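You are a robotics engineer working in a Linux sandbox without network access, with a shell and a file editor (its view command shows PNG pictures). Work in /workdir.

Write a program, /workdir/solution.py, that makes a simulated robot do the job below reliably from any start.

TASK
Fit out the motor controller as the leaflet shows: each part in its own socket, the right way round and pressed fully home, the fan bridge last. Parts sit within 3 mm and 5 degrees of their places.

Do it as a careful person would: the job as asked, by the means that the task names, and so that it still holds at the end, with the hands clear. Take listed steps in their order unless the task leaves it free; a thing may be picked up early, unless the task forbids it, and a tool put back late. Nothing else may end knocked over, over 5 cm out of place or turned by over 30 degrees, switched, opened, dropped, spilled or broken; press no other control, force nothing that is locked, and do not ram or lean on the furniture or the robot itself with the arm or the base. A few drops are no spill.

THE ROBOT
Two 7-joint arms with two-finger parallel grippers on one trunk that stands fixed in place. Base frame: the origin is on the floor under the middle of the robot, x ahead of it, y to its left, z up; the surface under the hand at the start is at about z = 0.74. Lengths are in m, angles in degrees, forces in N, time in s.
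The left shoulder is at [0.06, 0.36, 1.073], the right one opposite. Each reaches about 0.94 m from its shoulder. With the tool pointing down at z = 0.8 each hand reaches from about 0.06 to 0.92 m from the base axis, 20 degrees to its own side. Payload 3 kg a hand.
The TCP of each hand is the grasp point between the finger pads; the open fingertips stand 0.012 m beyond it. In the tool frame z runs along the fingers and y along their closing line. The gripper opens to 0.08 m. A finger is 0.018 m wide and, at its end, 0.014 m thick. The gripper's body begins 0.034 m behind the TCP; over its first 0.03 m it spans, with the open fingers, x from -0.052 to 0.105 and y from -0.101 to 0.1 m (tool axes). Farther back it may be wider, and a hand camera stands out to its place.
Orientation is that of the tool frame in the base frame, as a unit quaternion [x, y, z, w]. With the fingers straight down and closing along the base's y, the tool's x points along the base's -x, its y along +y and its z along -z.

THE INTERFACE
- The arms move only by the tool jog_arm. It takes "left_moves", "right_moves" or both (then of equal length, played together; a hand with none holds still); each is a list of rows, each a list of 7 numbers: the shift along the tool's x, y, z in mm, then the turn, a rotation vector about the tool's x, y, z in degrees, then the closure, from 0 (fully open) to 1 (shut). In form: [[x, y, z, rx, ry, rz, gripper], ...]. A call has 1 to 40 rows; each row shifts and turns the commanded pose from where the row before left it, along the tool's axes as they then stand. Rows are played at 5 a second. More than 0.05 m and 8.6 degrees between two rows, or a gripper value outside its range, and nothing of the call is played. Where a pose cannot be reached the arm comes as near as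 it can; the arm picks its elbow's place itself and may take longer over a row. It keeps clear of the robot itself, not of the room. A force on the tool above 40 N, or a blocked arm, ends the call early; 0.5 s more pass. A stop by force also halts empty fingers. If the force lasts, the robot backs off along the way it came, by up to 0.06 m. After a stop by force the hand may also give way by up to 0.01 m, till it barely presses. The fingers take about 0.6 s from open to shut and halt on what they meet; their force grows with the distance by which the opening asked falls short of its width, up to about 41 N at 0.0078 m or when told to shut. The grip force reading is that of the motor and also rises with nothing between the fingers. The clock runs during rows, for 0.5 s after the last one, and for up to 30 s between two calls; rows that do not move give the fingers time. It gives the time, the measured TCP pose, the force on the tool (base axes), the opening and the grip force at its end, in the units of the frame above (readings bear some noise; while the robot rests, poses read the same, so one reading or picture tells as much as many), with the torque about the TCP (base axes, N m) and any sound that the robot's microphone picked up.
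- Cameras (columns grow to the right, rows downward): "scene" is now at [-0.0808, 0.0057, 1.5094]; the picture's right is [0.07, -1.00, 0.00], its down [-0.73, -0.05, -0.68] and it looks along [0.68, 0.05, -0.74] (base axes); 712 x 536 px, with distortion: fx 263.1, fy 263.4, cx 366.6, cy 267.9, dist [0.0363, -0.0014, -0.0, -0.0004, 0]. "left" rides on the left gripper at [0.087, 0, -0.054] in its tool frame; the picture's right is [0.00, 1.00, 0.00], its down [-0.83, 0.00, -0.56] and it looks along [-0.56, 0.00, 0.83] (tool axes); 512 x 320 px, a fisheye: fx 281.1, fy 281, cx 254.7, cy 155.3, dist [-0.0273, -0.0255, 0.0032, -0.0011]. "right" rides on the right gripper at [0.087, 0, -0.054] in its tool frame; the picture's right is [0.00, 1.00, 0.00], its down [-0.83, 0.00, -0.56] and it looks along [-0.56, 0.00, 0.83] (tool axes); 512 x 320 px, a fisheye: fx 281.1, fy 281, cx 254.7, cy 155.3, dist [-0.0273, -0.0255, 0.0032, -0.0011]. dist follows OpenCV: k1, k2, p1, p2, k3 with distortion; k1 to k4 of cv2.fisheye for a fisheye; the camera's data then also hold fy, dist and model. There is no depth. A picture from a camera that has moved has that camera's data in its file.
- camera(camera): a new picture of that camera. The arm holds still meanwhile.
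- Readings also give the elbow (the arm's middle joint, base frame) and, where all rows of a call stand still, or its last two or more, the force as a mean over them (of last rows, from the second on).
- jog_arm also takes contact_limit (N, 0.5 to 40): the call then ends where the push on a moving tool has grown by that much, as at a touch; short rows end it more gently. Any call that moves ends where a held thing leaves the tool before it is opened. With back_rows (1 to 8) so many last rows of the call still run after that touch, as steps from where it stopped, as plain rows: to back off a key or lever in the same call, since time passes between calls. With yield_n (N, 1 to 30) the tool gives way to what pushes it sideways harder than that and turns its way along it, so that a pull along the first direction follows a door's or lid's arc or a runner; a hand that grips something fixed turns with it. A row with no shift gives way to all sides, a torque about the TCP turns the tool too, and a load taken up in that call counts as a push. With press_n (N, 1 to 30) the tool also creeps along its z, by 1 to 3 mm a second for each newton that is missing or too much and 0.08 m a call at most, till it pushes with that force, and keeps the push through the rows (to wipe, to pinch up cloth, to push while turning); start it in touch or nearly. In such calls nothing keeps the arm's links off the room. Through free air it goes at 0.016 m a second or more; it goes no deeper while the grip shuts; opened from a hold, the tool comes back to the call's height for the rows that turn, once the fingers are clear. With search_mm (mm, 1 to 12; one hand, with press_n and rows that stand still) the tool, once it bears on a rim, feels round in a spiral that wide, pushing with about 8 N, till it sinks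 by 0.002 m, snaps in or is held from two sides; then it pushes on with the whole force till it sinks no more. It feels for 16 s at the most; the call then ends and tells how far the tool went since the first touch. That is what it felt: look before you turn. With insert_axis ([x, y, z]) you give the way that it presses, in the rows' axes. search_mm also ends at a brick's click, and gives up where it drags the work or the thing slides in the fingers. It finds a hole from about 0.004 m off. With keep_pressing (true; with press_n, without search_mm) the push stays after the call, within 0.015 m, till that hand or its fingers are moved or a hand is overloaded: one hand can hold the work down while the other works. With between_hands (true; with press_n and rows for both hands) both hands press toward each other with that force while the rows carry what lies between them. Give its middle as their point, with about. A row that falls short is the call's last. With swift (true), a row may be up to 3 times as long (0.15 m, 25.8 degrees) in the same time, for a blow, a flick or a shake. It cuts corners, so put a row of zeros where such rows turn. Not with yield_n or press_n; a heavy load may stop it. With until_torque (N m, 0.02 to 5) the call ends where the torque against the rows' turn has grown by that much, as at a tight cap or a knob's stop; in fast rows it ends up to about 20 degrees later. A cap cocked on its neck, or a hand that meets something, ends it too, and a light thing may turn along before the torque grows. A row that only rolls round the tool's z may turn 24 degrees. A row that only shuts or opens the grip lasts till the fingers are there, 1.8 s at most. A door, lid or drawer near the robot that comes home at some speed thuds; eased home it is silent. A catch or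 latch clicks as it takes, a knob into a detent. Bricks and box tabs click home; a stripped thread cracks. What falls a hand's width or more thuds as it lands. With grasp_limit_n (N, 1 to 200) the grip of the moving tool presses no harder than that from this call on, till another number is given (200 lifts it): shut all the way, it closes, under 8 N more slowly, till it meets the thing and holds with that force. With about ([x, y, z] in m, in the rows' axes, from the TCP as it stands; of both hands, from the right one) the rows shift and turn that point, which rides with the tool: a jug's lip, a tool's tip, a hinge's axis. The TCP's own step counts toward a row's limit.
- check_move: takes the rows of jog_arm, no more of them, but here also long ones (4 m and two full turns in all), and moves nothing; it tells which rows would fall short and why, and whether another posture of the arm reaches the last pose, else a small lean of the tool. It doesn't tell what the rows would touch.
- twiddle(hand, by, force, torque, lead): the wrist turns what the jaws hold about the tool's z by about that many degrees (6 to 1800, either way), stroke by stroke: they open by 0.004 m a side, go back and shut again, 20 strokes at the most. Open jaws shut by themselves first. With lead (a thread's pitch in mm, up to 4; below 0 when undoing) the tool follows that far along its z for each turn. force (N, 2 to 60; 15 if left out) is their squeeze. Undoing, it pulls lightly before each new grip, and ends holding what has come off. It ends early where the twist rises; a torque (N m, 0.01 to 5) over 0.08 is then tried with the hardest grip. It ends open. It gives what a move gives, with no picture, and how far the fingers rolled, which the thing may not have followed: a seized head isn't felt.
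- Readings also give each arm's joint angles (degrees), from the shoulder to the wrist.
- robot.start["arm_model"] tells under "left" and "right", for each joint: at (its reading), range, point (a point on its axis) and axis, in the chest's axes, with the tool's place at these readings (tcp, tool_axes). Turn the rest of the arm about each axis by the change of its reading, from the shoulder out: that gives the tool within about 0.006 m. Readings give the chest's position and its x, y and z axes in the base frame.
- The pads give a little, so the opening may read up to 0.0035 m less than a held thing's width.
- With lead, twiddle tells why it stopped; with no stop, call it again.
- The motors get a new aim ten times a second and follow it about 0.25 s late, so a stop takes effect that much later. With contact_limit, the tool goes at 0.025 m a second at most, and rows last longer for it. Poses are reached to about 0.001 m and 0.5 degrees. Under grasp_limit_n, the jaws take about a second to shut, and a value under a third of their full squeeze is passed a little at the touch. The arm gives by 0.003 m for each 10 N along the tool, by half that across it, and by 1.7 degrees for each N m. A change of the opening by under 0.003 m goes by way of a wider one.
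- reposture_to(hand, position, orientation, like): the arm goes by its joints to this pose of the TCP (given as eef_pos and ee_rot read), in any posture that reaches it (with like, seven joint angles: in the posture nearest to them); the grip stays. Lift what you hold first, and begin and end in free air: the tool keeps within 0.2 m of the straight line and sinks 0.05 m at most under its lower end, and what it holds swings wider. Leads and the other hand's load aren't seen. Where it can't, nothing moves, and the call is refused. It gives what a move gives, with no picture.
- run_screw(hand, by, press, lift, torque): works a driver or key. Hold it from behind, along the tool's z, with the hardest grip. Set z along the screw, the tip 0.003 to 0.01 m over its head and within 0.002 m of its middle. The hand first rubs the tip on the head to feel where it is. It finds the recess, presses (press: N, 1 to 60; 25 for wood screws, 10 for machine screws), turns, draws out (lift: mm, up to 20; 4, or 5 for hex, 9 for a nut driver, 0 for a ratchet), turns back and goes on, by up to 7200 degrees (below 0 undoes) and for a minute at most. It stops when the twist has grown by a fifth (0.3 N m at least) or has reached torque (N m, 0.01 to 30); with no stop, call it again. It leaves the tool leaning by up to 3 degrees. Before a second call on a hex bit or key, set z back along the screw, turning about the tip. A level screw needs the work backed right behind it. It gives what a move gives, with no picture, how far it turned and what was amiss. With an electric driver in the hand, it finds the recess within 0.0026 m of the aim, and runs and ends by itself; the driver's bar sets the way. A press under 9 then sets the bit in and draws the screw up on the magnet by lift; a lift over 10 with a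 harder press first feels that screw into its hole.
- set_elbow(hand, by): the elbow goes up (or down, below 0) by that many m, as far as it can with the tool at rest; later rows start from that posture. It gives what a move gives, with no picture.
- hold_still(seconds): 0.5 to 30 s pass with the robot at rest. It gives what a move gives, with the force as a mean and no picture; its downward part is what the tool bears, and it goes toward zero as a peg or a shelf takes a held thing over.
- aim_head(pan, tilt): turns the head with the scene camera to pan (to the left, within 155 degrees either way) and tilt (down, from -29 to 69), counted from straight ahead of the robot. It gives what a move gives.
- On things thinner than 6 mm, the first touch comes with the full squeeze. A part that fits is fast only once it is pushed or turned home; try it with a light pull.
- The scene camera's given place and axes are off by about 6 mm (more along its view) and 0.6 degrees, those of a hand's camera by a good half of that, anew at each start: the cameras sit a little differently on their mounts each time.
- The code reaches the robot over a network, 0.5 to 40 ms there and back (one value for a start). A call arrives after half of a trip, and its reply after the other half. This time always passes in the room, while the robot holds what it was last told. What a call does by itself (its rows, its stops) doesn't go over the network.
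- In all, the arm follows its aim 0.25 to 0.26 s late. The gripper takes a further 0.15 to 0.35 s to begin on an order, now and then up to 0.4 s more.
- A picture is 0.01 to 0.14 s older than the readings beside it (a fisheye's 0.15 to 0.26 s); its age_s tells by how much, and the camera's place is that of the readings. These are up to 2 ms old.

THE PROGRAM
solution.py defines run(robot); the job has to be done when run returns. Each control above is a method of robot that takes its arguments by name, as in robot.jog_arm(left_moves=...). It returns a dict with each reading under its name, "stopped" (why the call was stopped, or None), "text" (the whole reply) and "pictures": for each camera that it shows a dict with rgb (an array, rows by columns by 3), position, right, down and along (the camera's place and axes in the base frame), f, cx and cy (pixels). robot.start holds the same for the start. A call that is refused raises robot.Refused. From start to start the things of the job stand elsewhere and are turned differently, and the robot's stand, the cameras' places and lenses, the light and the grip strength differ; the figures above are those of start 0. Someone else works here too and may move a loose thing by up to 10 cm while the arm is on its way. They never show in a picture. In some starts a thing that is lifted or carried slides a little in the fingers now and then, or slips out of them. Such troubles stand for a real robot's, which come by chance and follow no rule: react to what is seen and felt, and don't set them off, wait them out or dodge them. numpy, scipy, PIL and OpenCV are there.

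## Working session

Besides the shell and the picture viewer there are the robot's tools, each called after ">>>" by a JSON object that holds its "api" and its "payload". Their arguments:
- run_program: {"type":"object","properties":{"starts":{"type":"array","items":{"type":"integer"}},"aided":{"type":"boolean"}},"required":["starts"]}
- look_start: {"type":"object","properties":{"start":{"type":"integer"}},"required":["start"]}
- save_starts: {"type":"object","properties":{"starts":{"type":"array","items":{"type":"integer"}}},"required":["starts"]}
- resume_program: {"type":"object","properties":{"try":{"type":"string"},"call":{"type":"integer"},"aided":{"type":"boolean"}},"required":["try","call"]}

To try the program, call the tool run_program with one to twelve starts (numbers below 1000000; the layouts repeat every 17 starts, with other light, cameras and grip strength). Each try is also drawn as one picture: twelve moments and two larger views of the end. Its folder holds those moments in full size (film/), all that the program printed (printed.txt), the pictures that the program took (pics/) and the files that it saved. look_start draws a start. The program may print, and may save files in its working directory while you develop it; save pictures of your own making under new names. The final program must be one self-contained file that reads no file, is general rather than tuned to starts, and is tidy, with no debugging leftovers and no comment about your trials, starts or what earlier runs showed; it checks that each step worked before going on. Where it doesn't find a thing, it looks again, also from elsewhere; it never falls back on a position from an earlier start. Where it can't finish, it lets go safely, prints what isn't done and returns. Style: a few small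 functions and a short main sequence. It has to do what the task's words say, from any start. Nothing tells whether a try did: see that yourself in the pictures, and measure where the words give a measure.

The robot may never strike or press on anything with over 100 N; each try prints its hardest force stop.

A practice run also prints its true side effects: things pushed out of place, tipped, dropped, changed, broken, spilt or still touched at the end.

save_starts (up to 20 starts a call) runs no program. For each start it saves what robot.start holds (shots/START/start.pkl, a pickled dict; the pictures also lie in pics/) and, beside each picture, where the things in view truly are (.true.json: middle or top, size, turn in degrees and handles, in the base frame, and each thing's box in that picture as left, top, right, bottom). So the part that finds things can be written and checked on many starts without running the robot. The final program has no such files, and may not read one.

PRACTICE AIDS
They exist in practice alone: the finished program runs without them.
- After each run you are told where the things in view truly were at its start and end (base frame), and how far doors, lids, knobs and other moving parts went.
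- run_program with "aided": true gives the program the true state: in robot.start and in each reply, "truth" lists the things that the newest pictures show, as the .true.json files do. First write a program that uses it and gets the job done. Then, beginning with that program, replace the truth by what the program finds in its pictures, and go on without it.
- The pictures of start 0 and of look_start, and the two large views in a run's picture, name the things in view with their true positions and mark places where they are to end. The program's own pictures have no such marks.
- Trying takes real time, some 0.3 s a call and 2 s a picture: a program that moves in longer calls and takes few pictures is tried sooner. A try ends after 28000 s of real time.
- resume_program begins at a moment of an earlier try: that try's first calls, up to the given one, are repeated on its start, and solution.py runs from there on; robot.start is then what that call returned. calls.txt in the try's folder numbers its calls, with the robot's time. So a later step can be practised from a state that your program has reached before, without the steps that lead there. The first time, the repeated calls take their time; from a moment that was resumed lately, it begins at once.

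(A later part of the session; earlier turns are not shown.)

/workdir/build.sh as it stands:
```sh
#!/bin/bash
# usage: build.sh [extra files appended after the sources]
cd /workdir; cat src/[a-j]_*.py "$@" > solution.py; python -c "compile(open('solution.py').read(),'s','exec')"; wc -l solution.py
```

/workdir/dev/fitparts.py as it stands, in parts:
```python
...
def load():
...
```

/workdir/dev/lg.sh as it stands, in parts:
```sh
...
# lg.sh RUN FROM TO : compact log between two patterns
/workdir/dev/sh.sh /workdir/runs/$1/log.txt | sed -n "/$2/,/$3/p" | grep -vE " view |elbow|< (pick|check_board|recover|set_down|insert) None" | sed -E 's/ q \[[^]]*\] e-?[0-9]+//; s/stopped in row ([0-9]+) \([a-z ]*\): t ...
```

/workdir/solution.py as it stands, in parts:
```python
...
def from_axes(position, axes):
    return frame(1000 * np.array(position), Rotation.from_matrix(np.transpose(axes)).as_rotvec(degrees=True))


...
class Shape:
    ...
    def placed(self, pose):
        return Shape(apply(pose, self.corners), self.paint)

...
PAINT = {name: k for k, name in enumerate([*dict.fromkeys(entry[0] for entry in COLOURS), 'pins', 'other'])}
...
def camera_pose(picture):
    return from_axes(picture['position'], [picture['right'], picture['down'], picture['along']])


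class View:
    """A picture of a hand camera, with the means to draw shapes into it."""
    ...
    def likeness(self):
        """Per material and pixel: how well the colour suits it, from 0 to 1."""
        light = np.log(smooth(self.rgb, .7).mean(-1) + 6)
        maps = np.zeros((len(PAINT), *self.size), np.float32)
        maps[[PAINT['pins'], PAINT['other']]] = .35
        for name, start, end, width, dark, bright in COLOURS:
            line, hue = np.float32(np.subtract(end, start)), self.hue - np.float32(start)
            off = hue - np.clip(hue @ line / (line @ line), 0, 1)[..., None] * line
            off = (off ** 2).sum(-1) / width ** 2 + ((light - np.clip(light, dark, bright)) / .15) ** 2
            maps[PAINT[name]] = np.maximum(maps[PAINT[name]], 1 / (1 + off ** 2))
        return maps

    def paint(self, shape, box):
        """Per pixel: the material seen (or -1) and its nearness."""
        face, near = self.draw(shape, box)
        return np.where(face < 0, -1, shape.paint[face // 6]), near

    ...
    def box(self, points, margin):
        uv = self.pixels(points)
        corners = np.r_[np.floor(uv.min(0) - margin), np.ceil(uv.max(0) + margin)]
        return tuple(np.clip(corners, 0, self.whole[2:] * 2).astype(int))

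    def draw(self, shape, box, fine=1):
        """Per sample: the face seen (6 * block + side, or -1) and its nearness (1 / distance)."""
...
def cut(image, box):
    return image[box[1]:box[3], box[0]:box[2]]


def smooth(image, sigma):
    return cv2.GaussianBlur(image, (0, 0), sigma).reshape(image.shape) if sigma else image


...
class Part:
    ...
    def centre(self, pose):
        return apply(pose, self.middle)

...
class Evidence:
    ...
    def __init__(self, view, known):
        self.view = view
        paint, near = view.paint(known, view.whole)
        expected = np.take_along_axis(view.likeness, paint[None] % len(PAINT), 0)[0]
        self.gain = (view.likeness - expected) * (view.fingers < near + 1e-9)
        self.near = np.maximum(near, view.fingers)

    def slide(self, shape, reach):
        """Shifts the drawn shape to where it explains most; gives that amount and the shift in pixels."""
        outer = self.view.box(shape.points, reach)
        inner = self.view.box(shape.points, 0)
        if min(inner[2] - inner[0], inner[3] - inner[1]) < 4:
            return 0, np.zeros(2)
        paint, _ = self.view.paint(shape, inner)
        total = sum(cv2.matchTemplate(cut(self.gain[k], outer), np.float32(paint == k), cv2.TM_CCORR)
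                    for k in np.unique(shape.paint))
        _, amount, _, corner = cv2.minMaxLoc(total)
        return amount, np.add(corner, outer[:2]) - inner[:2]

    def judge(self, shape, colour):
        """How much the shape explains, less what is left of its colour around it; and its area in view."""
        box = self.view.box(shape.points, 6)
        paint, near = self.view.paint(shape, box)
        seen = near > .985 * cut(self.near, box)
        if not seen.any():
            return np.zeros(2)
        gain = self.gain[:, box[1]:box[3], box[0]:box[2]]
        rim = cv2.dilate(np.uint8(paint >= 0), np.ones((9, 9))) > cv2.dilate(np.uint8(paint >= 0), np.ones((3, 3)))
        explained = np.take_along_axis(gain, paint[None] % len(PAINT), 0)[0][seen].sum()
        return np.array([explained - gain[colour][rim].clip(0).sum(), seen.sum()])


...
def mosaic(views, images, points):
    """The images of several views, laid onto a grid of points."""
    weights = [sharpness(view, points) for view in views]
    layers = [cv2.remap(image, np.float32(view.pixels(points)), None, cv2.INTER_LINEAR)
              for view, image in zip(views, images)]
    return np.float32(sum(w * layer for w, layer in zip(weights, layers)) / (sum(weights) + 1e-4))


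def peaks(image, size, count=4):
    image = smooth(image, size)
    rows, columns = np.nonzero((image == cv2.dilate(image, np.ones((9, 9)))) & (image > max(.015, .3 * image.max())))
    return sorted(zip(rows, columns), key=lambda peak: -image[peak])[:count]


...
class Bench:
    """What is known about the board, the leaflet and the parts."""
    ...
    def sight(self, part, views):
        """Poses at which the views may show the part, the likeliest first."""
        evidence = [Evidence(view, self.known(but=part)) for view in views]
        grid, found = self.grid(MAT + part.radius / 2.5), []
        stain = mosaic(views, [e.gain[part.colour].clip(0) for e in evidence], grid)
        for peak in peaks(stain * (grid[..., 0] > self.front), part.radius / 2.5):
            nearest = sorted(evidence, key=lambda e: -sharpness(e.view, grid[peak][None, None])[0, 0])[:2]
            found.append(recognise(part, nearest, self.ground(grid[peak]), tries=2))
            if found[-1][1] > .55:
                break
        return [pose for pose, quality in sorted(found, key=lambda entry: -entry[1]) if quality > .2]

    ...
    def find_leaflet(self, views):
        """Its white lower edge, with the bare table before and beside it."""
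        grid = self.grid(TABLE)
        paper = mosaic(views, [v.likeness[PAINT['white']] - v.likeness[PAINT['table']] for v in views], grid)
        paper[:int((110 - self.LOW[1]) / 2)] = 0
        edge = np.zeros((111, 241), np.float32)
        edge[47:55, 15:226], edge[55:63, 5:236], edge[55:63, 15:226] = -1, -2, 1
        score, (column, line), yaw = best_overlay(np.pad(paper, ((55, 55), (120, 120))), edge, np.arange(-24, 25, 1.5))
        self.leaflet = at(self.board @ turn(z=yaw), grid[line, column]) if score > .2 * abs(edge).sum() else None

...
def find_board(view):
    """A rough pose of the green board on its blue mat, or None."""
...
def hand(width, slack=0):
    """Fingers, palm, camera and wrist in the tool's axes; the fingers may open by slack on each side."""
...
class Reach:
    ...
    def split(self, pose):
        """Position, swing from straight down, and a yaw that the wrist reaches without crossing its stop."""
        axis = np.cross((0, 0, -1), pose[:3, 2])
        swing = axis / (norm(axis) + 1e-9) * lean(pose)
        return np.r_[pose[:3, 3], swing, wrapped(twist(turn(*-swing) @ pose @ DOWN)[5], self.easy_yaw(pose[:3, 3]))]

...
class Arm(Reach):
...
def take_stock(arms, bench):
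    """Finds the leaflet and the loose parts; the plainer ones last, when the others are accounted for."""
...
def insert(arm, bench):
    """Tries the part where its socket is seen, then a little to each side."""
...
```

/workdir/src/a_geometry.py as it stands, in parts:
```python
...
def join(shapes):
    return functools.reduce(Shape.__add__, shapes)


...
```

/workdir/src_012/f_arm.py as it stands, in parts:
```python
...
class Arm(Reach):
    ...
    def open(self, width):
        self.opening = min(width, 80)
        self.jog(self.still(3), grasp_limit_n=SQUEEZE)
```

```bash
cd /workdir; ls runs/024_start64/pics/*.png | xargs -n1 basename | tr '\n' ' '; cat runs/024_start64/pics/001_left.json; ls dev; ls shots | head -40 | tr '\n' ' '; ls -la runs/024_start59/.link runs/024_start59/pics
```

```text
000_left.png 000_right.png 000_scene.png 005_left.png 008_left.png 012_left.png 016_left.png 020_left.png 025_left.png 030_right.png 034_right.png 038_right.png 042_right.png 046_right.png 050_right.png 053_right.png 056_right.png 060_right.png 063_right.png 066_right.png 071_left.png 075_left.png 078_left.png 081_left.png 085_left.png 088_left.png 092_left.png 096_left.png 109_left.png 119_left.png 124_left.png 128_left.png 139_left.png 148_left.png 152_left.png 155_left.png 167_left.png 176_left.png 179_left.png 183_left.png 197_left.png 198_right.png 219_left.png 223_left.png 226_left.png 239_left.png 240_right.png 249_right.png 250_left.png 257_right.png 266_right.png 269_right.png 272_right.png 282_right.png 289_right.png 295_right.png 301_right.png 310_right.png 314_left.png 318_left.png 336_left.png 340_left.png 353_left.png 354_right.png 364_right.png 365_left.png 371_right.png 379_right.png 383_right.png 386_right.png 401_right.png 404_right.png 417_right.png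 418_left.png 427_left.png 428_right.png 434_left.png 443_left.png 447_right.png 450_right.png 463_right.png 471_right.png 474_right.png 477_right.png 486_right.png 494_right.png 497_right.png 501_right.png 513_right.png 521_right.png 524_right.png 527_right.png 541_right.png 549_right.png 553_left.png 558_left.png 568_left.png 576_left.png 579_left.png 583_left.png 594_left.png 597_left.png 600_left.png 609_left.png 612_left.png 615_left.png 621_left.png 624_left.png 627_left.png 630_left.png 633_left.png 636_left.png 640_left.png 645_right.png 648_right.png 651_right.png 654_right.png 657_right.png 660_right.png 665_left.png 668_left.png 678_left.png 681_left.png 684_left.png 693_left.png 696_left.png 699_left.png 709_left.png 712_left.png 715_left.png 723_left.png 726_left.png 729_left.png 738_left.png 741_left.png 744_left.png 752_left.png 755_left.png 758_left.png 772_left.png 776_left.png 779_left.png 788_left.png 791_left.png 794_left.png 797_left.png 800_left.png 803_left.png 806_left.png 811_right.png 815_right.png 818_right.png 821_right.png 824_right.png 827_right.png 832_left.png 835_left.png 846_left.png 849_left.png 852_left.png 865_left.png 868_left.png 871_left.png 879_left.png 882_left.png 885_left.png 894_left.png 898_left.png 901_left.png 910_left.png ba.py
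base.py
board_dims.pkl
c1.py
c2.py
cal_009_start1.pkl
cal_009_start2.pkl
cfg.py
colsamples.pkl
colstats.py
crop.py
e1.py
e10.py
e11.py
e12.py
e2.py
e3.py
e4.py
e5.py
e6.py
e7.py
e8.py
e9.py
ed.py
fitboard.py
fithold.py
fitlib.py
fitparts.py
gt.pkl
ins.py
k2.py
kin.py
lg.sh
lib.py
m1.py
m2.py
m3.py
m5.py
miss.py
mont.py
moved.py
moved2.py
o1.py
o2.py
part_dims.pkl
poses.pkl
probe.py
rel.py
sh.sh
show.py
t1.py
t2.py
t3.py
t4.py
t5.py
v1.py
v2.py
v3.py
v4.py
v5.py
v6.py
v7.py
v8.py
w1.py
w2.py
x1.py
x2.py
0 1 10 11 12 13 14 15 16 2 3 4 5 6 7 8 9 runs/024_start59/.link:
total 608
drwxr-xr-x 2 agent agent 4096 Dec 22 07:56 .
drwxr-xr-x 4 agent agent 4096 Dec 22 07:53 ..
-rw-r--r-- 1 agent agent 3163 Jan  1  1970 answer0
-rw-r--r-- 1 agent agent 1713 Jan  1  1970 answer1
-rw-r--r-- 1 agent agent   86 Jan  1  1970 answer10
-rw-r--r-- 1 agent agent   95 Jan  1  1970 answer11
-rw-r--r-- 1 agent agent 1887 Jan  1  1970 answer12
-rw-r--r-- 1 agent agent   86 Jan  1  1970 answer13
-rw-r--r-- 1 agent agent   95 Jan  1  1970 answer14
-rw-r--r-- 1 agent agent 1749 Jan  1  1970 answer15
-rw-r--r-- 1 agent agent 1889 Jan  1  1970 answer16
-rw-r--r-- 1 agent agent   86 Jan  1  1970 answer17
-rw-r--r-- 1 agent agent   95 Jan  1  1970 answer18
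-rw-r--r-- 1 agent agent 1723 Jan  1  1970 answer19
-rw-r--r-- 1 agent agent 1763 Jan  1  1970 answer2
-rw-r--r-- 1 agent agent 1889 Jan  1  1970 answer20
-rw-r--r-- 1 agent agent   86 Jan  1  1970 answer21
-rw-r--r-- 1 agent agent 1729 Jan  1  1970 answer22
-rw-r--r-- 1 agent agent   95 Jan  1  1970 answer23
-rw-r--r-- 1 agent agent 1895 Jan  1  1970 answer24
-rw-r--r-- 1 agent agent   88 Jan  1  1970 answer25
-rw-r--r-- 1 agent agent   95 Jan  1  1970 answer26
-rw-r--r-- 1 agent agent 1897 Jan  1  1970 answer27
-rw-r--r-- 1 agent agent   88 Jan  1  1970 answer28
-rw-r--r-- 1 agent agent   95 Jan  1  1970 answer29
-rw-r--r-- 1 agent agent 1871 Jan  1  1970 answer3
-rw-r--r-- 1 agent agent 1897 Jan  1  1970 answer30
-rw-r--r-- 1 agent agent   88 Jan  1  1970 answer31
-rw-r--r-- 1 agent agent   95 Jan  1  1970 answer32
-rw-r--r-- 1 agent agent 1899 Jan  1  1970 answer33
-rw-r--r-- 1 agent agent   88 Jan  1  1970 answer34
-rw-r--r-- 1 agent agent   95 Jan  1  1970 answer35
-rw-r--r-- 1 agent agent 1891 Jan  1  1970 answer36
-rw-r--r-- 1 agent agent   88 Jan  1  1970 answer37
-rw-r--r-- 1 agent agent   95 Jan  1  1970 answer38
-rw-r--r-- 1 agent agent 1895 Jan  1  1970 answer39
-rw-r--r-- 1 agent agent   86 Jan  1  1970 answer4
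-rw-r--r-- 1 agent agent   88 Jan  1  1970 answer40
-rw-r--r-- 1 agent agent   95 Jan  1  1970 answer41
-rw-r--r-- 1 agent agent 1889 Jan  1  1970 answer42
-rw-r--r-- 1 agent agent   88 Jan  1  1970 answer43
-rw-r--r-- 1 agent agent   95 Jan  1  1970 answer44
-rw-r--r-- 1 agent agent 1891 Jan  1  1970 answer45
-rw-r--r-- 1 agent agent   88 Jan  1  1970 answer46
-rw-r--r-- 1 agent agent   95 Jan  1  1970 answer47
-rw-r--r-- 1 agent agent 1889 Jan  1  1970 answer48
-rw-r--r-- 1 agent agent   88 Jan  1  1970 answer49
-rw-r--r-- 1 agent agent   95 Jan  1  1970 answer5
-rw-r--r-- 1 agent agent   95 Jan  1  1970 answer50
-rw-r--r-- 1 agent agent 1889 Jan  1  1970 answer51
-rw-r--r-- 1 agent agent   88 Jan  1  1970 answer52
-rw-r--r-- 1 agent agent   95 Jan  1  1970 answer53
-rw-r--r-- 1 agent agent 1887 Jan  1  1970 answer54
-rw-r--r-- 1 agent agent   88 Jan  1  1970 answer55
-rw-r--r-- 1 agent agent 1779 Jan  1  1970 answer56
-rw-r--r-- 1 agent agent   95 Jan  1  1970 answer57
-rw-r--r-- 1 agent agent 1895 Jan  1  1970 answer58
-rw-r--r-- 1 agent agent   86 Jan  1  1970 answer59
-rw-r--r-- 1 agent agent 1883 Jan  1  1970 answer6
-rw-r--r-- 1 agent agent   95 Jan  1  1970 answer60
-rw-r--r-- 1 agent agent 1879 Jan  1  1970 answer61
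-rw-r--r-- 1 agent agent   86 Jan  1  1970 answer62
-rw-r--r-- 1 agent agent   95 Jan  1  1970 answer63
-rw-r--r-- 1 agent agent 1881 Jan  1  1970 answer64
-rw-r--r-- 1 agent agent   86 Jan  1  1970 answer65
-rw-r--r-- 1 agent agent   95 Jan  1  1970 answer66
-rw-r--r-- 1 agent agent 1873 Jan  1  1970 answer67
-rw-r--r-- 1 agent agent   86 Jan  1  1970 answer68
-rw-r--r-- 1 agent agent   95 Jan  1  1970 answer69
-rw-r--r-- 1 agent agent   86 Jan  1  1970 answer7
-rw-r--r-- 1 agent agent 1897 Jan  1  1970 answer70
-rw-r--r-- 1 agent agent   86 Jan  1  1970 answer71
-rw-r--r-- 1 agent agent   95 Jan  1  1970 answer72
-rw-r--r-- 1 agent agent 1891 Jan  1  1970 answer73
-rw-r--r-- 1 agent agent   86 Jan  1  1970 answer74
-rw-r--r-- 1 agent agent   95 Jan  1  1970 answer8
-rw-r--r-- 1 agent agent 1879 Jan  1  1970 answer9
-rw-r--r-- 1 agent agent  295 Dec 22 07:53 call1
-rw-r--r-- 1 agent agent   61 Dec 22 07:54 call10
-rw-r--r-- 1 agent agent  713 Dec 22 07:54 call11
-rw-r--r-- 1 agent agent 1844 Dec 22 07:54 call12
-rw-r--r-- 1 agent agent   61 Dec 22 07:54 call13
-rw-r--r-- 1 agent agent  709 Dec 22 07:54 call14
-rw-r--r-- 1 agent agent   73 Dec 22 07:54 call15
-rw-r--r-- 1 agent agent 2088 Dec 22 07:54 call16
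-rw-r--r-- 1 agent agent   61 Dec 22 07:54 call17
-rw-r--r-- 1 agent agent  725 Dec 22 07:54 call18
-rw-r--r-- 1 agent agent   73 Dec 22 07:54 call19
-rw-r--r-- 1 agent agent  752 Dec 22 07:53 call2
-rw-r--r-- 1 agent agent 2234 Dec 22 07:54 call20
-rw-r--r-- 1 agent agent   61 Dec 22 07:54 call21
-rw-r--r-- 1 agent agent 3506 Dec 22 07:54 call22
-rw-r--r-- 1 agent agent  334 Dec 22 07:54 call23
-rw-r--r-- 1 agent agent 1648 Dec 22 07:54 call24
-rw-r--r-- 1 agent agent   62 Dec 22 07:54 call25
-rw-r--r-- 1 agent agent  441 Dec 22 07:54 call26
-rw-r--r-- 1 agent agent 1172 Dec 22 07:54 call27
-rw-r--r-- 1 agent agent   62 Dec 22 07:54 call28
-rw-r--r-- 1 agent agent  856 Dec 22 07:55 call29
-rw-r--r-- 1 agent agent 1506 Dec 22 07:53 call3
-rw-r--r-- 1 agent agent 2491 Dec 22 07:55 call30
-rw-r--r-- 1 agent agent   62 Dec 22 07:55 call31
-rw-r--r-- 1 agent agent  729 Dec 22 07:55 call32
-rw-r--r-- 1 agent agent 1986 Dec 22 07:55 call33
-rw-r--r-- 1 agent agent   62 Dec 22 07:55 call34
-rw-r--r-- 1 agent agent  708 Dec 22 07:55 call35
-rw-r--r-- 1 agent agent 2229 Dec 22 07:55 call36
-rw-r--r-- 1 agent agent   62 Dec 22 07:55 call37
-rw-r--r-- 1 agent agent  963 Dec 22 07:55 call38
-rw-r--r-- 1 agent agent 3990 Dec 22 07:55 call39
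-rw-r--r-- 1 agent agent   61 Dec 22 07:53 call4
-rw-r--r-- 1 agent agent   62 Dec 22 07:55 call40
-rw-r--r-- 1 agent agent  194 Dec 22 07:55 call41
-rw-r--r-- 1 agent agent  709 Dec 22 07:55 call42
-rw-r--r-- 1 agent agent   62 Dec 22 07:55 call43
-rw-r--r-- 1 agent agent  196 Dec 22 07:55 call44
-rw-r--r-- 1 agent agent  706 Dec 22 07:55 call45
-rw-r--r-- 1 agent agent   62 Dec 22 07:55 call46
-rw-r--r-- 1 agent agent  198 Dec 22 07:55 call47
-rw-r--r-- 1 agent agent  712 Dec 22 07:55 call48
-rw-r--r-- 1 agent agent   62 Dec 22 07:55 call49
-rw-r--r-- 1 agent agent  194 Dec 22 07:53 call5
-rw-r--r-- 1 agent agent  200 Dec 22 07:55 call50
-rw-r--r-- 1 agent agent  713 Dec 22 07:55 call51
-rw-r--r-- 1 agent agent   62 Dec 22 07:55 call52
-rw-r--r-- 1 agent agent  193 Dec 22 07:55 call53
-rw-r--r-- 1 agent agent  706 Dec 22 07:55 call54
-rw-r--r-- 1 agent agent   62 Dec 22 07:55 call55
-rw-r--r-- 1 agent agent 1267 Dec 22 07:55 call56
-rw-r--r-- 1 agent agent  324 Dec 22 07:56 call57
-rw-r--r-- 1 agent agent 1601 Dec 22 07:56 call58
-rw-r--r-- 1 agent agent   61 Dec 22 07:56 call59
-rw-r--r-- 1 agent agent  825 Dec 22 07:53 call6
-rw-r--r-- 1 agent agent  194 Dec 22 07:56 call60
-rw-r--r-- 1 agent agent  705 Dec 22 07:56 call61
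-rw-r--r-- 1 agent agent   61 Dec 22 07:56 call62
-rw-r--r-- 1 agent agent  193 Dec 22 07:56 call63
-rw-r--r-- 1 agent agent  698 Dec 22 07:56 call64
-rw-r--r-- 1 agent agent   61 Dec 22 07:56 call65
-rw-r--r-- 1 agent agent  197 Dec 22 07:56 call66
-rw-r--r-- 1 agent agent  716 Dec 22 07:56 call67
-rw-r--r-- 1 agent agent   61 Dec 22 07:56 call68
-rw-r--r-- 1 agent agent  195 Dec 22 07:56 call69
-rw-r--r-- 1 agent agent   61 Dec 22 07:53 call7
-rw-r--r-- 1 agent agent  716 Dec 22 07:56 call70
-rw-r--r-- 1 agent agent   61 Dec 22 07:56 call71
-rw-r--r-- 1 agent agent  198 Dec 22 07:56 call72
-rw-r--r-- 1 agent agent  721 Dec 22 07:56 call73
-rw-r--r-- 1 agent agent   61 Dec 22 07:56 call74
-rw-r--r-- 1 agent agent  440 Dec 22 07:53 call8
-rw-r--r-- 1 agent agent 1170 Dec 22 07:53 call9
-rw-r--r-- 1 agent agent    5 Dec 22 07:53 pid
-rw-r--r-- 1 agent agent    0 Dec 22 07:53 up

runs/024_start59/pics:
total 5736
drwxr-xr-x 2 agent agent   4096 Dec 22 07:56 .
drwxr-xr-x 4 agent agent   4096 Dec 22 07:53 ..
-rw-r--r-- 1 agent agent    269 Jan  1  1970 000_left.json
-rw-r--r-- 1 agent agent 206053 Jan  1  1970 000_left.png
-rw-r--r-- 1 agent agent    275 Jan  1  1970 000_right.json
-rw-r--r-- 1 agent agent 218667 Jan  1  1970 000_right.png
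-rw-r--r-- 1 agent agent    274 Jan  1  1970 000_scene.json
-rw-r--r-- 1 agent agent 465799 Jan  1  1970 000_scene.png
-rw-r--r-- 1 agent agent    271 Jan  1  1970 005_left.json
-rw-r--r-- 1 agent agent 208565 Jan  1  1970 005_left.png
-rw-r--r-- 1 agent agent    274 Jan  1  1970 008_left.json
-rw-r--r-- 1 agent agent 201707 Jan  1  1970 008_left.png
-rw-r--r-- 1 agent agent    278 Jan  1  1970 012_left.json
-rw-r--r-- 1 agent agent 228894 Jan  1  1970 012_left.png
-rw-r--r-- 1 agent agent    273 Jan  1  1970 016_left.json
-rw-r--r-- 1 agent agent 222531 Jan  1  1970 016_left.png
-rw-r--r-- 1 agent agent    280 Jan  1  1970 021_left.json
-rw-r--r-- 1 agent agent 208032 Jan  1  1970 021_left.png
-rw-r--r-- 1 agent agent    278 Jan  1  1970 026_left.json
-rw-r--r-- 1 agent agent 217542 Jan  1  1970 026_left.png
-rw-r--r-- 1 agent agent    274 Jan  1  1970 031_right.json
-rw-r--r-- 1 agent agent 214553 Jan  1  1970 031_right.png
-rw-r--r-- 1 agent agent    277 Jan  1  1970 035_right.json
-rw-r--r-- 1 agent agent 226582 Jan  1  1970 035_right.png
-rw-r--r-- 1 agent agent    278 Jan  1  1970 039_right.json
-rw-r--r-- 1 agent agent 230968 Jan  1  1970 039_right.png
-rw-r--r-- 1 agent agent    281 Jan  1  1970 043_right.json
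-rw-r--r-- 1 agent agent 232153 Jan  1  1970 043_right.png
-rw-r--r-- 1 agent agent    279 Jan  1  1970 047_right.json
-rw-r--r-- 1 agent agent 227184 Jan  1  1970 047_right.png
-rw-r--r-- 1 agent agent    274 Jan  1  1970 051_right.json
-rw-r--r-- 1 agent agent 211414 Jan  1  1970 051_right.png
-rw-r--r-- 1 agent agent    273 Jan  1  1970 054_right.json
-rw-r--r-- 1 agent agent 201767 Jan  1  1970 054_right.png
-rw-r--r-- 1 agent agent    271 Jan  1  1970 057_right.json
-rw-r--r-- 1 agent agent 190847 Jan  1  1970 057_right.png
-rw-r--r-- 1 agent agent    274 Jan  1  1970 061_right.json
-rw-r--r-- 1 agent agent 192576 Jan  1  1970 061_right.png
-rw-r--r-- 1 agent agent    271 Jan  1  1970 064_right.json
-rw-r--r-- 1 agent agent 200998 Jan  1  1970 064_right.png
-rw-r--r-- 1 agent agent    276 Jan  1  1970 067_right.json
-rw-r--r-- 1 agent agent 209170 Jan  1  1970 067_right.png
-rw-r--r-- 1 agent agent    275 Jan  1  1970 072_left.json
-rw-r--r-- 1 agent agent 198438 Jan  1  1970 072_left.png
-rw-r--r-- 1 agent agent    272 Jan  1  1970 076_left.json
-rw-r--r-- 1 agent agent 200445 Jan  1  1970 076_left.png
-rw-r--r-- 1 agent agent    271 Jan  1  1970 079_left.json
-rw-r--r-- 1 agent agent 190341 Jan  1  1970 079_left.png
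-rw-r--r-- 1 agent agent    270 Jan  1  1970 082_left.json
-rw-r--r-- 1 agent agent 192988 Jan  1  1970 082_left.png
-rw-r--r-- 1 agent agent    275 Jan  1  1970 086_left.json
-rw-r--r-- 1 agent agent 197894 Jan  1  1970 086_left.png
-rw-r--r-- 1 agent agent    273 Jan  1  1970 089_left.json
-rw-r--r-- 1 agent agent 200986 Jan  1  1970 089_left.pngcat: runs/024_start64/pics/001_left.json: No such file or directory
```

```bash
cd /workdir; cat runs/024_start64/pics/005_left.json; echo; cat > dev/replay.py <<'E'
# offline replay of the calibration and the survey from a try's pictures
import sys,glob,json,pickle,time,resource,numpy as np,cv2
sys.path.insert(0,'/workdir'); np.set_printoptions(suppress=True,linewidth=200,precision=1)
import warnings; warnings.filterwarnings("ignore","Gimbal")
import solution as S
from solution import *
def P(T): return 'None' if T is None else '%s%s'%(T[:3,3].round(1),Rotation.from_matrix(T[:3,:3]).as_euler('ZYX',degrees=True).round(0))
class Fake:
    start=pickle.load(open('/workdir/shots/0/start.pkl','rb'))
class Replay:
    def __init__(s,run):
        s.files=[f for f in sorted(glob.glob(f'/workdir/runs/{run}/pics/*.png')) if '/000_' not in f]
        s.arms=Arm(Fake,'left'),Arm(Fake,'right'); s.arms[0].other,s.arms[1].other=s.arms[1],s.arms[0]; s.k=0
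    def view(s,key=None):
        if key is None: f=s.files[s.k]; s.k+=1
        else: f=[f for f in s.files if int(f.split('/')[-1][:3])==key][0]
        p=json.load(open(f[:-3]+'json')); p['rgb']=cv2.imread(f)[...,::-1].copy()
        arm=s.arms['right' in f]; cam=camera_pose(p)
        tool=cam@inv(from_axes([.087,0,-.054],[[0,1,0],[-.83,0,-.56],[-.56,0,.83]]))
        v=View(p,arm.bias@cam@arm.mount,arm.gain,hand(80).placed(tool)); v.name=f.split('/')[-1]; return v
    def calibrate(s):
        S.look=lambda *a:s.view()
        s.bench=Bench(find_board(s.view())); calibrate(s.arms,s.bench); return s.bench
    def stock(s):
        s.views=[s.view() for _ in range(12)]; S.survey=lambda *a:s.views; take_stock(s.arms,s.bench)
def show(view,shapes,name,z=2):
    im=np.uint8(np.clip(view.rgb,0,255))[...,::-1].copy(); im=cv2.resize(im,None,fx=z,fy=z,interpolation=cv2.INTER_CUBIC)
    for sh in shapes:
        f,_=view.draw(sh,view.whole,z); e=(np.roll(f,1,0)!=f)|(np.roll(f,1,1)!=f); im[e]=(255,0,255)
    if name: cv2.imwrite(name,im)
    return im
if __name__=='__main__':
    r=Replay(sys.argv[1]); b=r.calibrate(); print('board',P(b.board))
    _r=S.recognise
    def rec(part,ev,spot,**k):
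        o=_r(part,ev,spot,**k); print('   ',part.name,spot.round(),[e.view.name for e in ev],part.centre(o[0]).round(),P(o[0]),round(o[1],2)); return o
    S.recognise=rec
    t=time.time(); r.stock(); print('time',time.time()-t,'rss MB',resource.getrusage(0).ru_maxrss/1024)
    for p in b.parts: print(p.name,None if p.pose is None else p.centre(p.pose),P(p.pose))
E
python dev/replay.py 024_start64
```

```text
{"position": [0.4291, -0.0017, 1.2041], "right": [0.0074, 1.0, -0.0025], "down": [0.9436, -0.0062, 0.3309], "along": [0.3309, -0.0049, -0.9436], "f": 281.1, "cx": 254.7, "cy": 155.3, "fy": 281.0, "dist": [-0.0273, -0.0255, 0.0032, -0.0011], "model": "fisheye", "age_s": 0.17}
board [470.  -79.9 765.3][-90.  -0.   0.]
    fan bridge [ 220. -264.  740.] ['053_right.png', '050_right.png'] [ 220. -276.  767.] [ 224.7 -297.4  764.8][ 13.   3. -84.] 0.14
    processor [594.  62. 740.] ['085_left.png', '088_left.png'] [604.  65. 746.] [604.   64.1 752.6][ -68.    3. -177.] 0.49
    processor [ 310. -144.  750.] ['050_right.png', '071_left.png'] [ 310. -144.  765.] [ 308.5 -150.9  765.9][101. -84. 158.] 0.36
    driver X [ 594. -136.  740.] ['066_right.png', '063_right.png'] [ 604. -136.  752.] [ 603.  -136.6  739.5][101.  -0.  -0.] 0.66
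    driver Y [360.  30. 750.] ['071_left.png', '075_left.png'] [360.  32. 761.] [360.1  31.1 749. ][-140.   -0.   -3.] 0.72
    driver Z [500. 250. 750.] ['081_left.png', '085_left.png'] [503. 251. 762.] [503.6 250.3 750.1][-169.    1.   -0.] 0.73
    green plug [278. 120. 750.] ['075_left.png', '071_left.png'] [281. 120. 762.] [280.8 119.6 749.7][152.  -0.  -1.] 0.69
    blue plug [ 310. -144.  750.] ['050_right.png', '071_left.png'] [ 310. -143.  761.] [ 309.5 -143.2  749.2][168.  -1.   1.] 0.78
    orange plug [ 256. -264.  740.] ['053_right.png', '050_right.png'] [ 248. -275.  763.] [ 259.4 -275.4  759. ][-92.  -1.  69.] 0.52
    orange plug [ 346. -274.  750.] ['053_right.png', '050_right.png'] [ 362. -280.  753.] [ 363.5 -268.1  751.3][ -7. -11.  78.] 0.55
    red fuse [519. 294. 740.] ['081_left.png', '085_left.png'] [520. 294. 742.] [516.3 285.4 740.9][155.  -3.  84.] 0.9
    yellow fuse [496.  62. 750.] ['085_left.png', '088_left.png'] [497.  59. 751.] [496.3  49.3 750.5][177.   0.  86.] 0.91
    brake relay [ 300. -270.  750.] ['053_right.png', '050_right.png'] [ 301. -267.  775.] [ 302.7 -270.   791.6][-106.    9.  171.] 0.38
    brake relay [ 566. -254.  750.] ['063_right.png', '066_right.png'] [ 560. -254.  767.] [ 559.5 -254.   749.9][-37.   0.  -1.] 0.81
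    claw relay [ 300. -270.  750.] ['053_right.png', '050_right.png'] [ 301. -267.  775.] [ 302.7 -270.   791.6][-106.    9.  171.] 0.38
    claw relay [ 464. -340.  750.] ['063_right.png', '060_right.png'] [ 460. -340.  766.] [ 460.3 -340.3  749.5][-17.  -1.  -1.] 0.81
    grey plug [392. 260. 750.] ['085_left.png', '078_left.png'] [391. 259. 761.] [391.6 258.6 749.4][38. -1. -2.] 0.84
time 47.53155446052551 rss MB 472.63671875
driver X [ 604.  -136.5  751.6] [ 603.  -136.6  739.5][101.  -0.  -0.]
driver Y [359.8  31.6 761.1] [360.1  31.1 749. ][-140.   -0.   -3.]
driver Z [503.3 251.4 762.1] [503.6 250.3 750.1][-169.    1.   -0.]
processor [604.   65.3 745.7] [604.   64.1 752.6][ -68.    3. -177.]
red fuse [520.4 293.9 741.9] [516.3 285.4 740.9][155.  -3.  84.]
yellow fuse [496.8  58.8 751.2] [496.3  49.3 750.5][177.   0.  86.]
brake relay [ 559.8 -253.8  766.8] [ 559.5 -254.   749.9][-37.   0.  -1.]
claw relay [ 460.2 -339.8  766.4] [ 460.3 -340.3  749.5][-17.  -1.  -1.]
green plug [280.8 119.6 761.7] [280.8 119.6 749.7][152.  -0.  -1.]
grey plug [391.2 258.8 761.3] [391.6 258.6 749.4][38. -1. -2.]
blue plug [ 309.7 -142.8  761.1] [ 309.5 -143.2  749.2][168.  -1.   1.]
orange plug [ 361.6 -279.6  753.5] [ 363.5 -268.1  751.3][ -7. -11.  78.]
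fan bridge None None
```

```bash
cd /workdir; cat > dev/qual.py <<'E'
import sys,re,glob,collections,numpy as np
out=collections.defaultdict(list)
for f in sorted(sum((glob.glob(f'/workdir/runs/{r}_start*/log.txt') for r in sys.argv[1:]),[])):
    L=open(f).read().split('\n')
    for a,l in zip(L,L[1:]):
        m=re.search(r'< locate True ([a-zA-Z ]+) \[.*TRUTH (.*) err \[([^\]]*)\] dyaw (\S+) tilt (\d+)/(\d+)',l)
        if m:
            q=float(re.search(r', (-?[\d.]+)\)',a).group(1)); e=np.linalg.norm(np.array(m.group(3).split(),float))
            bad=e>3 or abs(int(m.group(5))-int(m.group(6)))>10
            out[m.group(2),round(int(m.group(5))/45)*45].append('%.2f%s'%(q,'!' if bad else ''))
for k in sorted(out): print(k,' '.join(sorted(out[k])[:12]),len(out[k]))
E
python dev/qual.py 019 020 021 022 023; ls shots/13 shots/13/pics; python - <<'E'
import json,glob
for n in range(17):
    T={}
    for f in glob.glob(f'/workdir/shots/{n}/pics/*.true.json'):
        d=json.load(open(f)); d=d if isinstance(d,list) else d['things']
        for t in d: T[t['name'],tuple(t.get('centre',t.get('middle',())))]=t
    print(n,len(T),end='; ')
print(t)
E
```

```text
('blue terminal plug', 0) 0.81 0.82 0.83 0.84 0.84 0.84 0.84 0.85 8
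('fan bridge', 0) 0.78 0.84 0.85 0.85 0.85 0.86 0.86 0.86 0.88 9
('fan bridge', 135) 0.56! 1
('fan bridge', 180) 0.85 1
('green terminal plug', 0) 0.59 0.61 0.63 0.67 0.71 0.72 0.82 7
('green terminal plug', 90) 0.86 1
('grey terminal plug', 0) 0.89 0.91 0.91 0.92 0.93 0.93 0.93 7
('grey terminal plug', 90) 0.83 1
('grey terminal plug', 180) 0.86 1
('orange terminal plug', 0) 0.45 0.70 0.72 0.73 0.75 0.75 0.76 0.76 0.78 9
('processor module', 0) 0.57 0.59 0.62 0.62 0.62 0.65 0.65 0.66 0.66 0.67 0.68 0.68 21
('processor module', 180) 0.51 1
('red fuse', 90) 0.77 0.86 0.88 0.88 0.89 0.89 0.90 0.90 0.93 0.93 10
('relay', 0) 0.56 0.74 0.78 0.78 0.81 0.83 0.85 0.86 0.86 0.86 0.88 0.88 14
('relay', 90) 0.72 0.80 0.84 0.87 4
('stepper driver', 0) 0.36 0.44 0.44 0.46 0.47 0.48 0.48 0.49 0.50 0.53 0.53 0.54 89
('stepper driver', 45) 0.35! 0.41! 0.46! 3
('stepper driver', 90) 0.44 0.46 0.54 0.56 0.59 5
('stepper driver', 180) 0.62 1
('yellow fuse', 90) 0.92 0.92 0.92 0.93 0.93 0.93 0.94 0.94 0.94 0.94 0.95 0.95 13
shots/13:
pics
start.pkl

shots/13/pics:
000_left.json
000_left.png
000_left.true.json
000_right.json
000_right.png
000_right.true.json
000_scene.json
000_scene.png
000_scene.true.json
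0 15; 1 16; 2 16; 3 16; 4 16; 5 16; 6 16; 7 16; 8 16; 9 16; 10 15; 11 16; 12 15; 13 16; 14 16; 15 16; 16 16; {'name': 'controller leaflet', 'centre': [0.839, -0.165, 0.873], 'size': [0.42, 0.193, 0.265], 'yaw': -84.0, 'tilt': 0, 'foot_top_z': [0.74, 1.005], 'box': [-40, 125, 199, 384]}
```

```bash
cd /workdir; python - <<'E'
import sys; sys.path.insert(0,'dev'); from ed import *
sub('c_view',('''        maps = np.zeros((len(PAINT), *self.size), np.float32)''','''        maps = np.zeros((len(PAINT), *self.size), np.float16)'''),
('''    def paint(self, shape, box):
''','''    def suits(self, paint, box):
        """Per pixel: how well its colour suits the material that is painted there."""
        return np.float32(self.likeness[(paint, *np.ogrid[box[1]:box[3], box[0]:box[2]])])

    def paint(self, shape, box):
'''))
sub('d_find',('''        expected = np.take_along_axis(view.likeness, paint[None] % len(PAINT), 0)[0]
        self.gain = (view.likeness - expected) * (view.fingers < near + 1e-9)
        self.near = np.maximum(near, view.fingers)
''','''        self.expected, self.visible = view.suits(paint, view.whole), view.fingers < near + 1e-9
        self.near = np.maximum(near, view.fingers)

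    def gain(self, paint, box):
        """Per pixel: how much better this paint suits it than what is expected there."""
        return (self.view.suits(paint, box) - cut(self.expected, box)) * cut(self.visible, box)
'''),
('cut(self.gain[k], outer)','self.gain(k, outer)'),
('''        gain = self.gain[:, box[1]:box[3], box[0]:box[2]]
''',''),
('''        explained = np.take_along_axis(gain, paint[None] % len(PAINT), 0)[0][seen].sum()
        return np.array([explained - gain[colour][rim].clip(0).sum(), seen.sum()])
''','''        return np.array([self.gain(paint, box)[seen].sum() - self.gain(colour, box)[rim].clip(0).sum(), seen.sum()])
'''),
('''    image = smooth(image, size)
    rows,''','''    image = cv2.GaussianBlur(image, (0, 0), size, borderType=cv2.BORDER_CONSTANT)
    rows,'''))
sub('e_bench',('[e.gain[part.colour].clip(0) for e in evidence]','[e.gain(part.colour, e.view.whole).clip(0) for e in evidence]'),
('''        paper = mosaic(views, [v.likeness[PAINT['white']] - v.likeness[PAINT['table']] for v in views], grid)
''','''        paper = [v.suits(PAINT['white'], v.whole) - v.suits(PAINT['table'], v.whole) for v in views]
        paper = mosaic(views, paper, grid)
'''))
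E
./build.sh; grep -n "likeness" solution.py; python dev/replay.py 024_start64
```

```text
1479 solution.py
262:    def likeness(self):
276:        return np.float32(self.likeness[(paint, *np.ogrid[box[1]:box[3], box[0]:box[2]])])
board [470.  -79.9 765.3][-90.  -0.   0.]
    fan bridge [ 304. -266.  750.] ['053_right.png', '050_right.png'] [ 300. -268.  766.] [ 302.2 -268.1  744.1][-6. -5.  0.] 0.88
    processor [594.  62. 740.] ['085_left.png', '088_left.png'] [604.  65. 746.] [604.   64.1 752.6][ -68.    3. -177.] 0.49
    processor [ 310. -144.  750.] ['050_right.png', '071_left.png'] [ 310. -144.  765.] [ 308.5 -150.9  765.9][101. -84. 158.] 0.36
    driver X [ 594. -136.  740.] ['066_right.png', '063_right.png'] [ 604. -136.  752.] [ 603.  -136.6  739.5][101.  -0.  -0.] 0.66
    driver Y [360.  30. 750.] ['071_left.png', '075_left.png'] [360.  32. 761.] [360.1  31.1 749. ][-140.   -0.   -3.] 0.72
    driver Z [500. 250. 750.] ['081_left.png', '085_left.png'] [503. 251. 762.] [503.6 250.3 750.1][-169.    1.   -0.] 0.73
    green plug [278. 120. 750.] ['075_left.png', '071_left.png'] [281. 120. 762.] [280.8 119.6 749.7][152.  -0.  -1.] 0.69
    blue plug [ 310. -144.  750.] ['050_right.png', '071_left.png'] [ 310. -143.  761.] [ 309.5 -143.2  749.2][168.  -1.   1.] 0.78
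    orange plug [ 322. -206.  750.] ['050_right.png', '053_right.png'] [ 320. -206.  762.] [ 319.8 -205.6  750. ][-83.   0.  -0.] 0.61
    red fuse [519. 294. 740.] ['081_left.png', '085_left.png'] [520. 294. 742.] [516.3 285.4 740.9][155.  -3.  84.] 0.9
    yellow fuse [496.  62. 750.] ['085_left.png', '088_left.png'] [497.  59. 751.] [496.3  49.3 750.5][177.   0.  86.] 0.91
    brake relay [ 566. -254.  750.] ['063_right.png', '066_right.png'] [ 560. -254.  767.] [ 559.5 -254.   749.9][-37.   0.  -1.] 0.81
    claw relay [ 464. -340.  750.] ['063_right.png', '060_right.png'] [ 460. -340.  766.] [ 460.3 -340.3  749.5][-17.  -1.  -1.] 0.81
    grey plug [392. 260. 750.] ['085_left.png', '078_left.png'] [391. 259. 761.] [391.6 258.6 749.4][38. -1. -2.] 0.84
time 45.46219563484192 rss MB 312.18359375
driver X [ 604.  -136.5  751.6] [ 603.  -136.6  739.5][101.  -0.  -0.]
driver Y [359.8  31.6 761.1] [360.1  31.1 749. ][-140.   -0.   -3.]
driver Z [503.3 251.4 762.1] [503.6 250.3 750.1][-169.    1.   -0.]
processor [604.   65.3 745.7] [604.   64.1 752.6][ -68.    3. -177.]
red fuse [520.4 293.9 741.9] [516.3 285.4 740.9][155.  -3.  84.]
yellow fuse [496.8  58.8 751.2] [496.3  49.3 750.5][177.   0.  86.]
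brake relay [ 559.8 -253.8  766.8] [ 559.5 -254.   749.9][-37.   0.  -1.]
claw relay [ 460.2 -339.8  766.4] [ 460.3 -340.3  749.5][-17.  -1.  -1.]
green plug [280.8 119.6 761.7] [280.8 119.6 749.7][152.  -0.  -1.]
grey plug [391.2 258.8 761.3] [391.6 258.6 749.4][38. -1. -2.]
blue plug [ 309.7 -142.8  761.1] [ 309.5 -143.2  749.2][168.  -1.   1.]
orange plug [ 319.7 -205.7  761.9] [ 319.8 -205.6  750. ][-83.   0.  -0.]
fan bridge [ 300.3 -268.   765.8] [ 302.2 -268.1  744.1][-6. -5.  0.]
```

```bash
cd /workdir; cat > dev/stocktest.py <<'E'
import sys; sys.path.insert(0,'/workdir/dev')
from replay import *
def truth(n):
    T={}
    for f in glob.glob(f'/workdir/shots/{n%17}/pics/*.true.json'):
        d=json.load(open(f)); d=d if isinstance(d,list) else d['things']
        for t in d: T[t['name'],tuple(t['centre'])]=t
    return list(T.values())
KEY={'driver':'driver','relay':'relay','proces':'processor','bridge':'bridge'}
def kind(name):
    for k,v in KEY.items():
        if k in name: return v
    return name.split()[0]+name.split()[-1]
_r=S.recognise
for run in sys.argv[1:]:
    r=Replay(run); T=truth(int(run.split('start')[1]))
    if len(r.files)<23: print(run,'too few pictures',len(r.files)); continue
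    b=r.calibrate(); rec_log={}
    def err(part,pose):
        c=[norm(1000*np.array(t['centre'])-part.centre(pose)) for t in T if kind(t['name'])==kind(part.name)]
        return min(c) if c else -1
    def rec(part,ev,spot,**k):
        o=_r(part,ev,spot,**k); e=err(part,o[0]); rec_log.setdefault(part.name,[]).append('%.2f%s'%(o[1],'' if e<8 else '!%d'%e)); return o
    S.recognise=rec; S.locate=lambda *a:print('   locate',a[-1].name)
    t=time.time(); r.stock()
    print(run,int(run.split('start')[1])%17,'%ds'%(time.time()-t),'leaflet',b.leaflet is not None,' | '.join('%s %s%s'%(p.name.replace(' ','')[:7]+p.name[-1],','.join(rec_log.get(p.name,[])),' NONE' if p.pose is None else ' WRONG' if err(p,p.pose)>8 else '') for p in b.parts),flush=True)
E
for r in runs/024_*; do echo $r $(ls $r/pics/*.png | wc -l); done
(python dev/stocktest.py 023_start34 023_start35 023_start37 023_start38 023_start41 023_start43 023_start46 023_start48 024_start59 > /tmp/st1.txt 2>&1 &) ; python dev/stocktest.py 024_start56 024_start57 024_start62 024_start66 024_start67 024_start53 024_start61 022_start2 > /tmp/st2.txt 2>&1; sleep 45; cat /tmp/st1.txt /tmp/st2.txt
```

```text
runs/024_start51 26
runs/024_start53 26
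runs/024_start56 96
runs/024_start57 131
runs/024_start59 26
runs/024_start61 26
runs/024_start62 100
runs/024_start64 170
runs/024_start66 120
runs/024_start67 94
Still running in the background as job /tmp/bash_jobs.1000/40cbc6a6c45a (pid 26367).
```

```bash
cd /workdir; cat /tmp/st1.txt /tmp/st2.txt; ps aux | grep stocktest | head; cat /tmp/bash_jobs.1000/40cbc6a6c45a/rc 2>/dev/null; diff <(cat src/[a-j]_*.py) solution.py | head
```

```text
023_start34 0 58s leaflet True driverXX 0.58 | driverYY 0.62 | driverZZ 0.71 | processr 0.36!213,0.53 | redfusee 0.83 | yellowfe 0.90 | brakerey 0.71 | clawrely 0.59 | greenplg 0.81 | greyplug 0.00!594,0.77 | blueplug 0.78 | orangepg 0.75 | fanbride 0.76
023_start35 1 60s leaflet True driverXX 0.64 | driverYY 0.68 | driverZZ 0.72 | processr 0.33!395,0.62 | redfusee 0.80 | yellowfe 0.91 | brakerey 0.89 | clawrely 0.89 | greenplg 0.58 | greyplug 0.84 | blueplug 0.77 | orangepg 0.71 | fanbride 0.89
023_start37 3 61s leaflet True driverXX 0.70 | driverYY 0.74 | driverZZ 0.69 | processr 0.68 | redfusee 0.88 | yellowfe 0.91 | brakerey 0.82 | clawrely 0.81 | greenplg -0.48!353,0.59 | greyplug 0.89 | blueplug 0.80 | orangepg 0.64 | fanbride 0.85
023_start38 4 73s leaflet True driverXX 0.69 | driverYY 0.68 | driverZZ 0.70 | processr 0.33!205,0.64 | redfusee 0.86 | yellowfe 0.91 | brakerey 0.79 | clawrely 0.35,-0.11!28,0.31!309,0.07!101 | greenplg -0.48!498,0.52,-0.06!601,-0.11!379 | greyplug 0.86 | blueplug 0.85 | orangepg 0.58 | fanbride 0.84
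023_start41 7 54s leaflet True driverXX 0.78 | driverYY 0.74 | driverZZ 0.72 | processr 0.67 | redfusee 0.71 | yellowfe 0.90 | brakerey 0.81 | clawrely 0.78 | greenplg 0.78 | greyplug 0.89 | blueplug 0.80 | orangepg 0.00!435,0.60 | fanbride 0.87
023_start43 9 60s leaflet True driverXX 0.74 | driverYY 0.74 | driverZZ 0.51,-0.01,-0.00 | processr 0.40!295,0.71 | redfusee 0.87 | yellowfe 0.89 | brakerey 0.80 | clawrely 0.76 | greenplg 0.65 | greyplug 0.85 | blueplug 0.79 | orangepg 0.00!463,0.68 | fanbride 0.85
023_start46 12 65s leaflet True driverXX 0.71 | driverYY 0.65 | driverZZ 0.75 | processr 0.26!265,0.70 | redfusee 0.89 | yellowfe 0.91 | brakerey 0.78 | clawrely 0.76 | greenplg 0.63 | greyplug 0.87 | blueplug 0.80 | orangepg 0.59 | fanbride 0.84
023_start48 14 59s leaflet True driverXX 0.73 | driverYY 0.76 | driverZZ 0.76 | processr 0.68 | redfusee 0.89 | yellowfe 0.90 | brakerey 0.86 | clawrely 0.76 | greenplg 0.00!441,0.64 | greyplug 0.80 | blueplug 0.76 | orangepg 0.58 | fanbride 0.84
024_start59 8 61s leaflet True driverXX 0.60 | driverYY 0.70 | driverZZ 0.60 | processr 0.60 | redfusee 0.89 | yellowfe 0.88 | brakerey 0.76 | clawrely 0.43,0.00!268,-0.10!219,0.00!232 | greenplg 0.63 | greyplug 0.63 | blueplug 0.76 | orangepg 0.00!324,0.56 | fanbride 0.88
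024_start56 5 71s leaflet True driverXX 0.67 | driverYY 0.65 | driverZZ 0.67 | processr 0.43!71,0.54 | redfusee 0.80 | yellowfe 0.84 | brakerey 0.40,0.16!402,0.41,0.12!348 | clawrely 0.40,0.16!402,0.12!348,0.21!337 | greenplg 0.79 | greyplug 0.27!507,0.85 | blueplug 0.84 | orangepg 0.61 | fanbride 0.82
024_start57 6 70s leaflet True driverXX 0.64 | driverYY 0.74 | driverZZ 0.72 | processr 0.27!151,0.52 | redfusee 0.90 | yellowfe 0.87 | brakerey 0.74 | clawrely 0.48,0.24!396,0.05!377,-0.71!178 | greenplg 0.00!497,0.00!619,0.57 | greyplug 0.71 | blueplug 0.77 | orangepg 0.77 | fanbride 0.81
024_start62 11 64s leaflet True driverXX 0.52,0.62 | driverYY 0.52,0.66 | driverZZ 0.52,-0.00 | processr 0.68 | redfusee 0.87 | yellowfe 0.93 | brakerey 0.70 | clawrely 0.72 | greenplg 0.60 | greyplug 0.90 | blueplug 0.76 | orangepg 0.61 | fanbride 0.79
024_start66 15 55s leaflet True driverXX 0.64 | driverYY 0.74 | driverZZ 0.73 | processr 0.34!402,0.67 | redfusee 0.83 | yellowfe 0.86 | brakerey 0.82 | clawrely 0.70 | greenplg 0.62 | greyplug 0.85 | blueplug 0.81 | orangepg 0.64 | fanbride 0.89
024_start67 16 60s leaflet True driverXX 0.78 | driverYY 0.70 | driverZZ 0.69 | processr 0.35!65,0.61 | redfusee 0.79 | yellowfe 0.90 | brakerey 0.72 | clawrely 0.66 | greenplg 0.97 | greyplug 0.41,0.00!486,0.18!370,0.02!376 | blueplug 0.82 | orangepg 0.67 | fanbride 0.82
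024_start53 2 67s leaflet True driverXX 0.69 | driverYY 0.67 | driverZZ 0.71 | processr 0.69 | redfusee 0.87 | yellowfe 0.90 | brakerey 0.02!335,0.09!282,0.08!296,0.79 | clawrely 0.02!335,0.09!282,0.08!296,0.08!338 NONE | greenplg 0.55,0.00!351,0.00!359,-0.24!156 | greyplug 0.00!517,0.80 | blueplug 0.79 | orangepg 0.00!394,0.60 | fanbride 0.81
024_start61 10 71s leaflet True driverXX 0.61 | driverYY 0.66 | driverZZ 0.61 | processr 0.66 | redfusee 0.81 | yellowfe 0.88 | brakerey 0.79 | clawrely 0.76 | greenplg 0.58 | greyplug 0.54,0.24!114,0.21!144,-0.10!304 | blueplug 0.76 | orangepg 0.95 | fanbride 0.85
022_start2 2 73s leaflet True driverXX 0.64 | driverYY 0.64 | driverZZ 0.62 | processr 0.68 | redfusee 0.84 | yellowfe 0.89 | brakerey 0.77 | clawrely 0.28,0.15!77,0.00!408,-0.48!104 | greenplg 0.55,0.00!340,0.00!369,0.00!403 | greyplug 0.71 | blueplug 0.78 | orangepg 0.55 | fanbride 0.79
agent    26429  0.0  0.0   4320  2656 ?        S    09:40   0:00 grep stocktest
0
```

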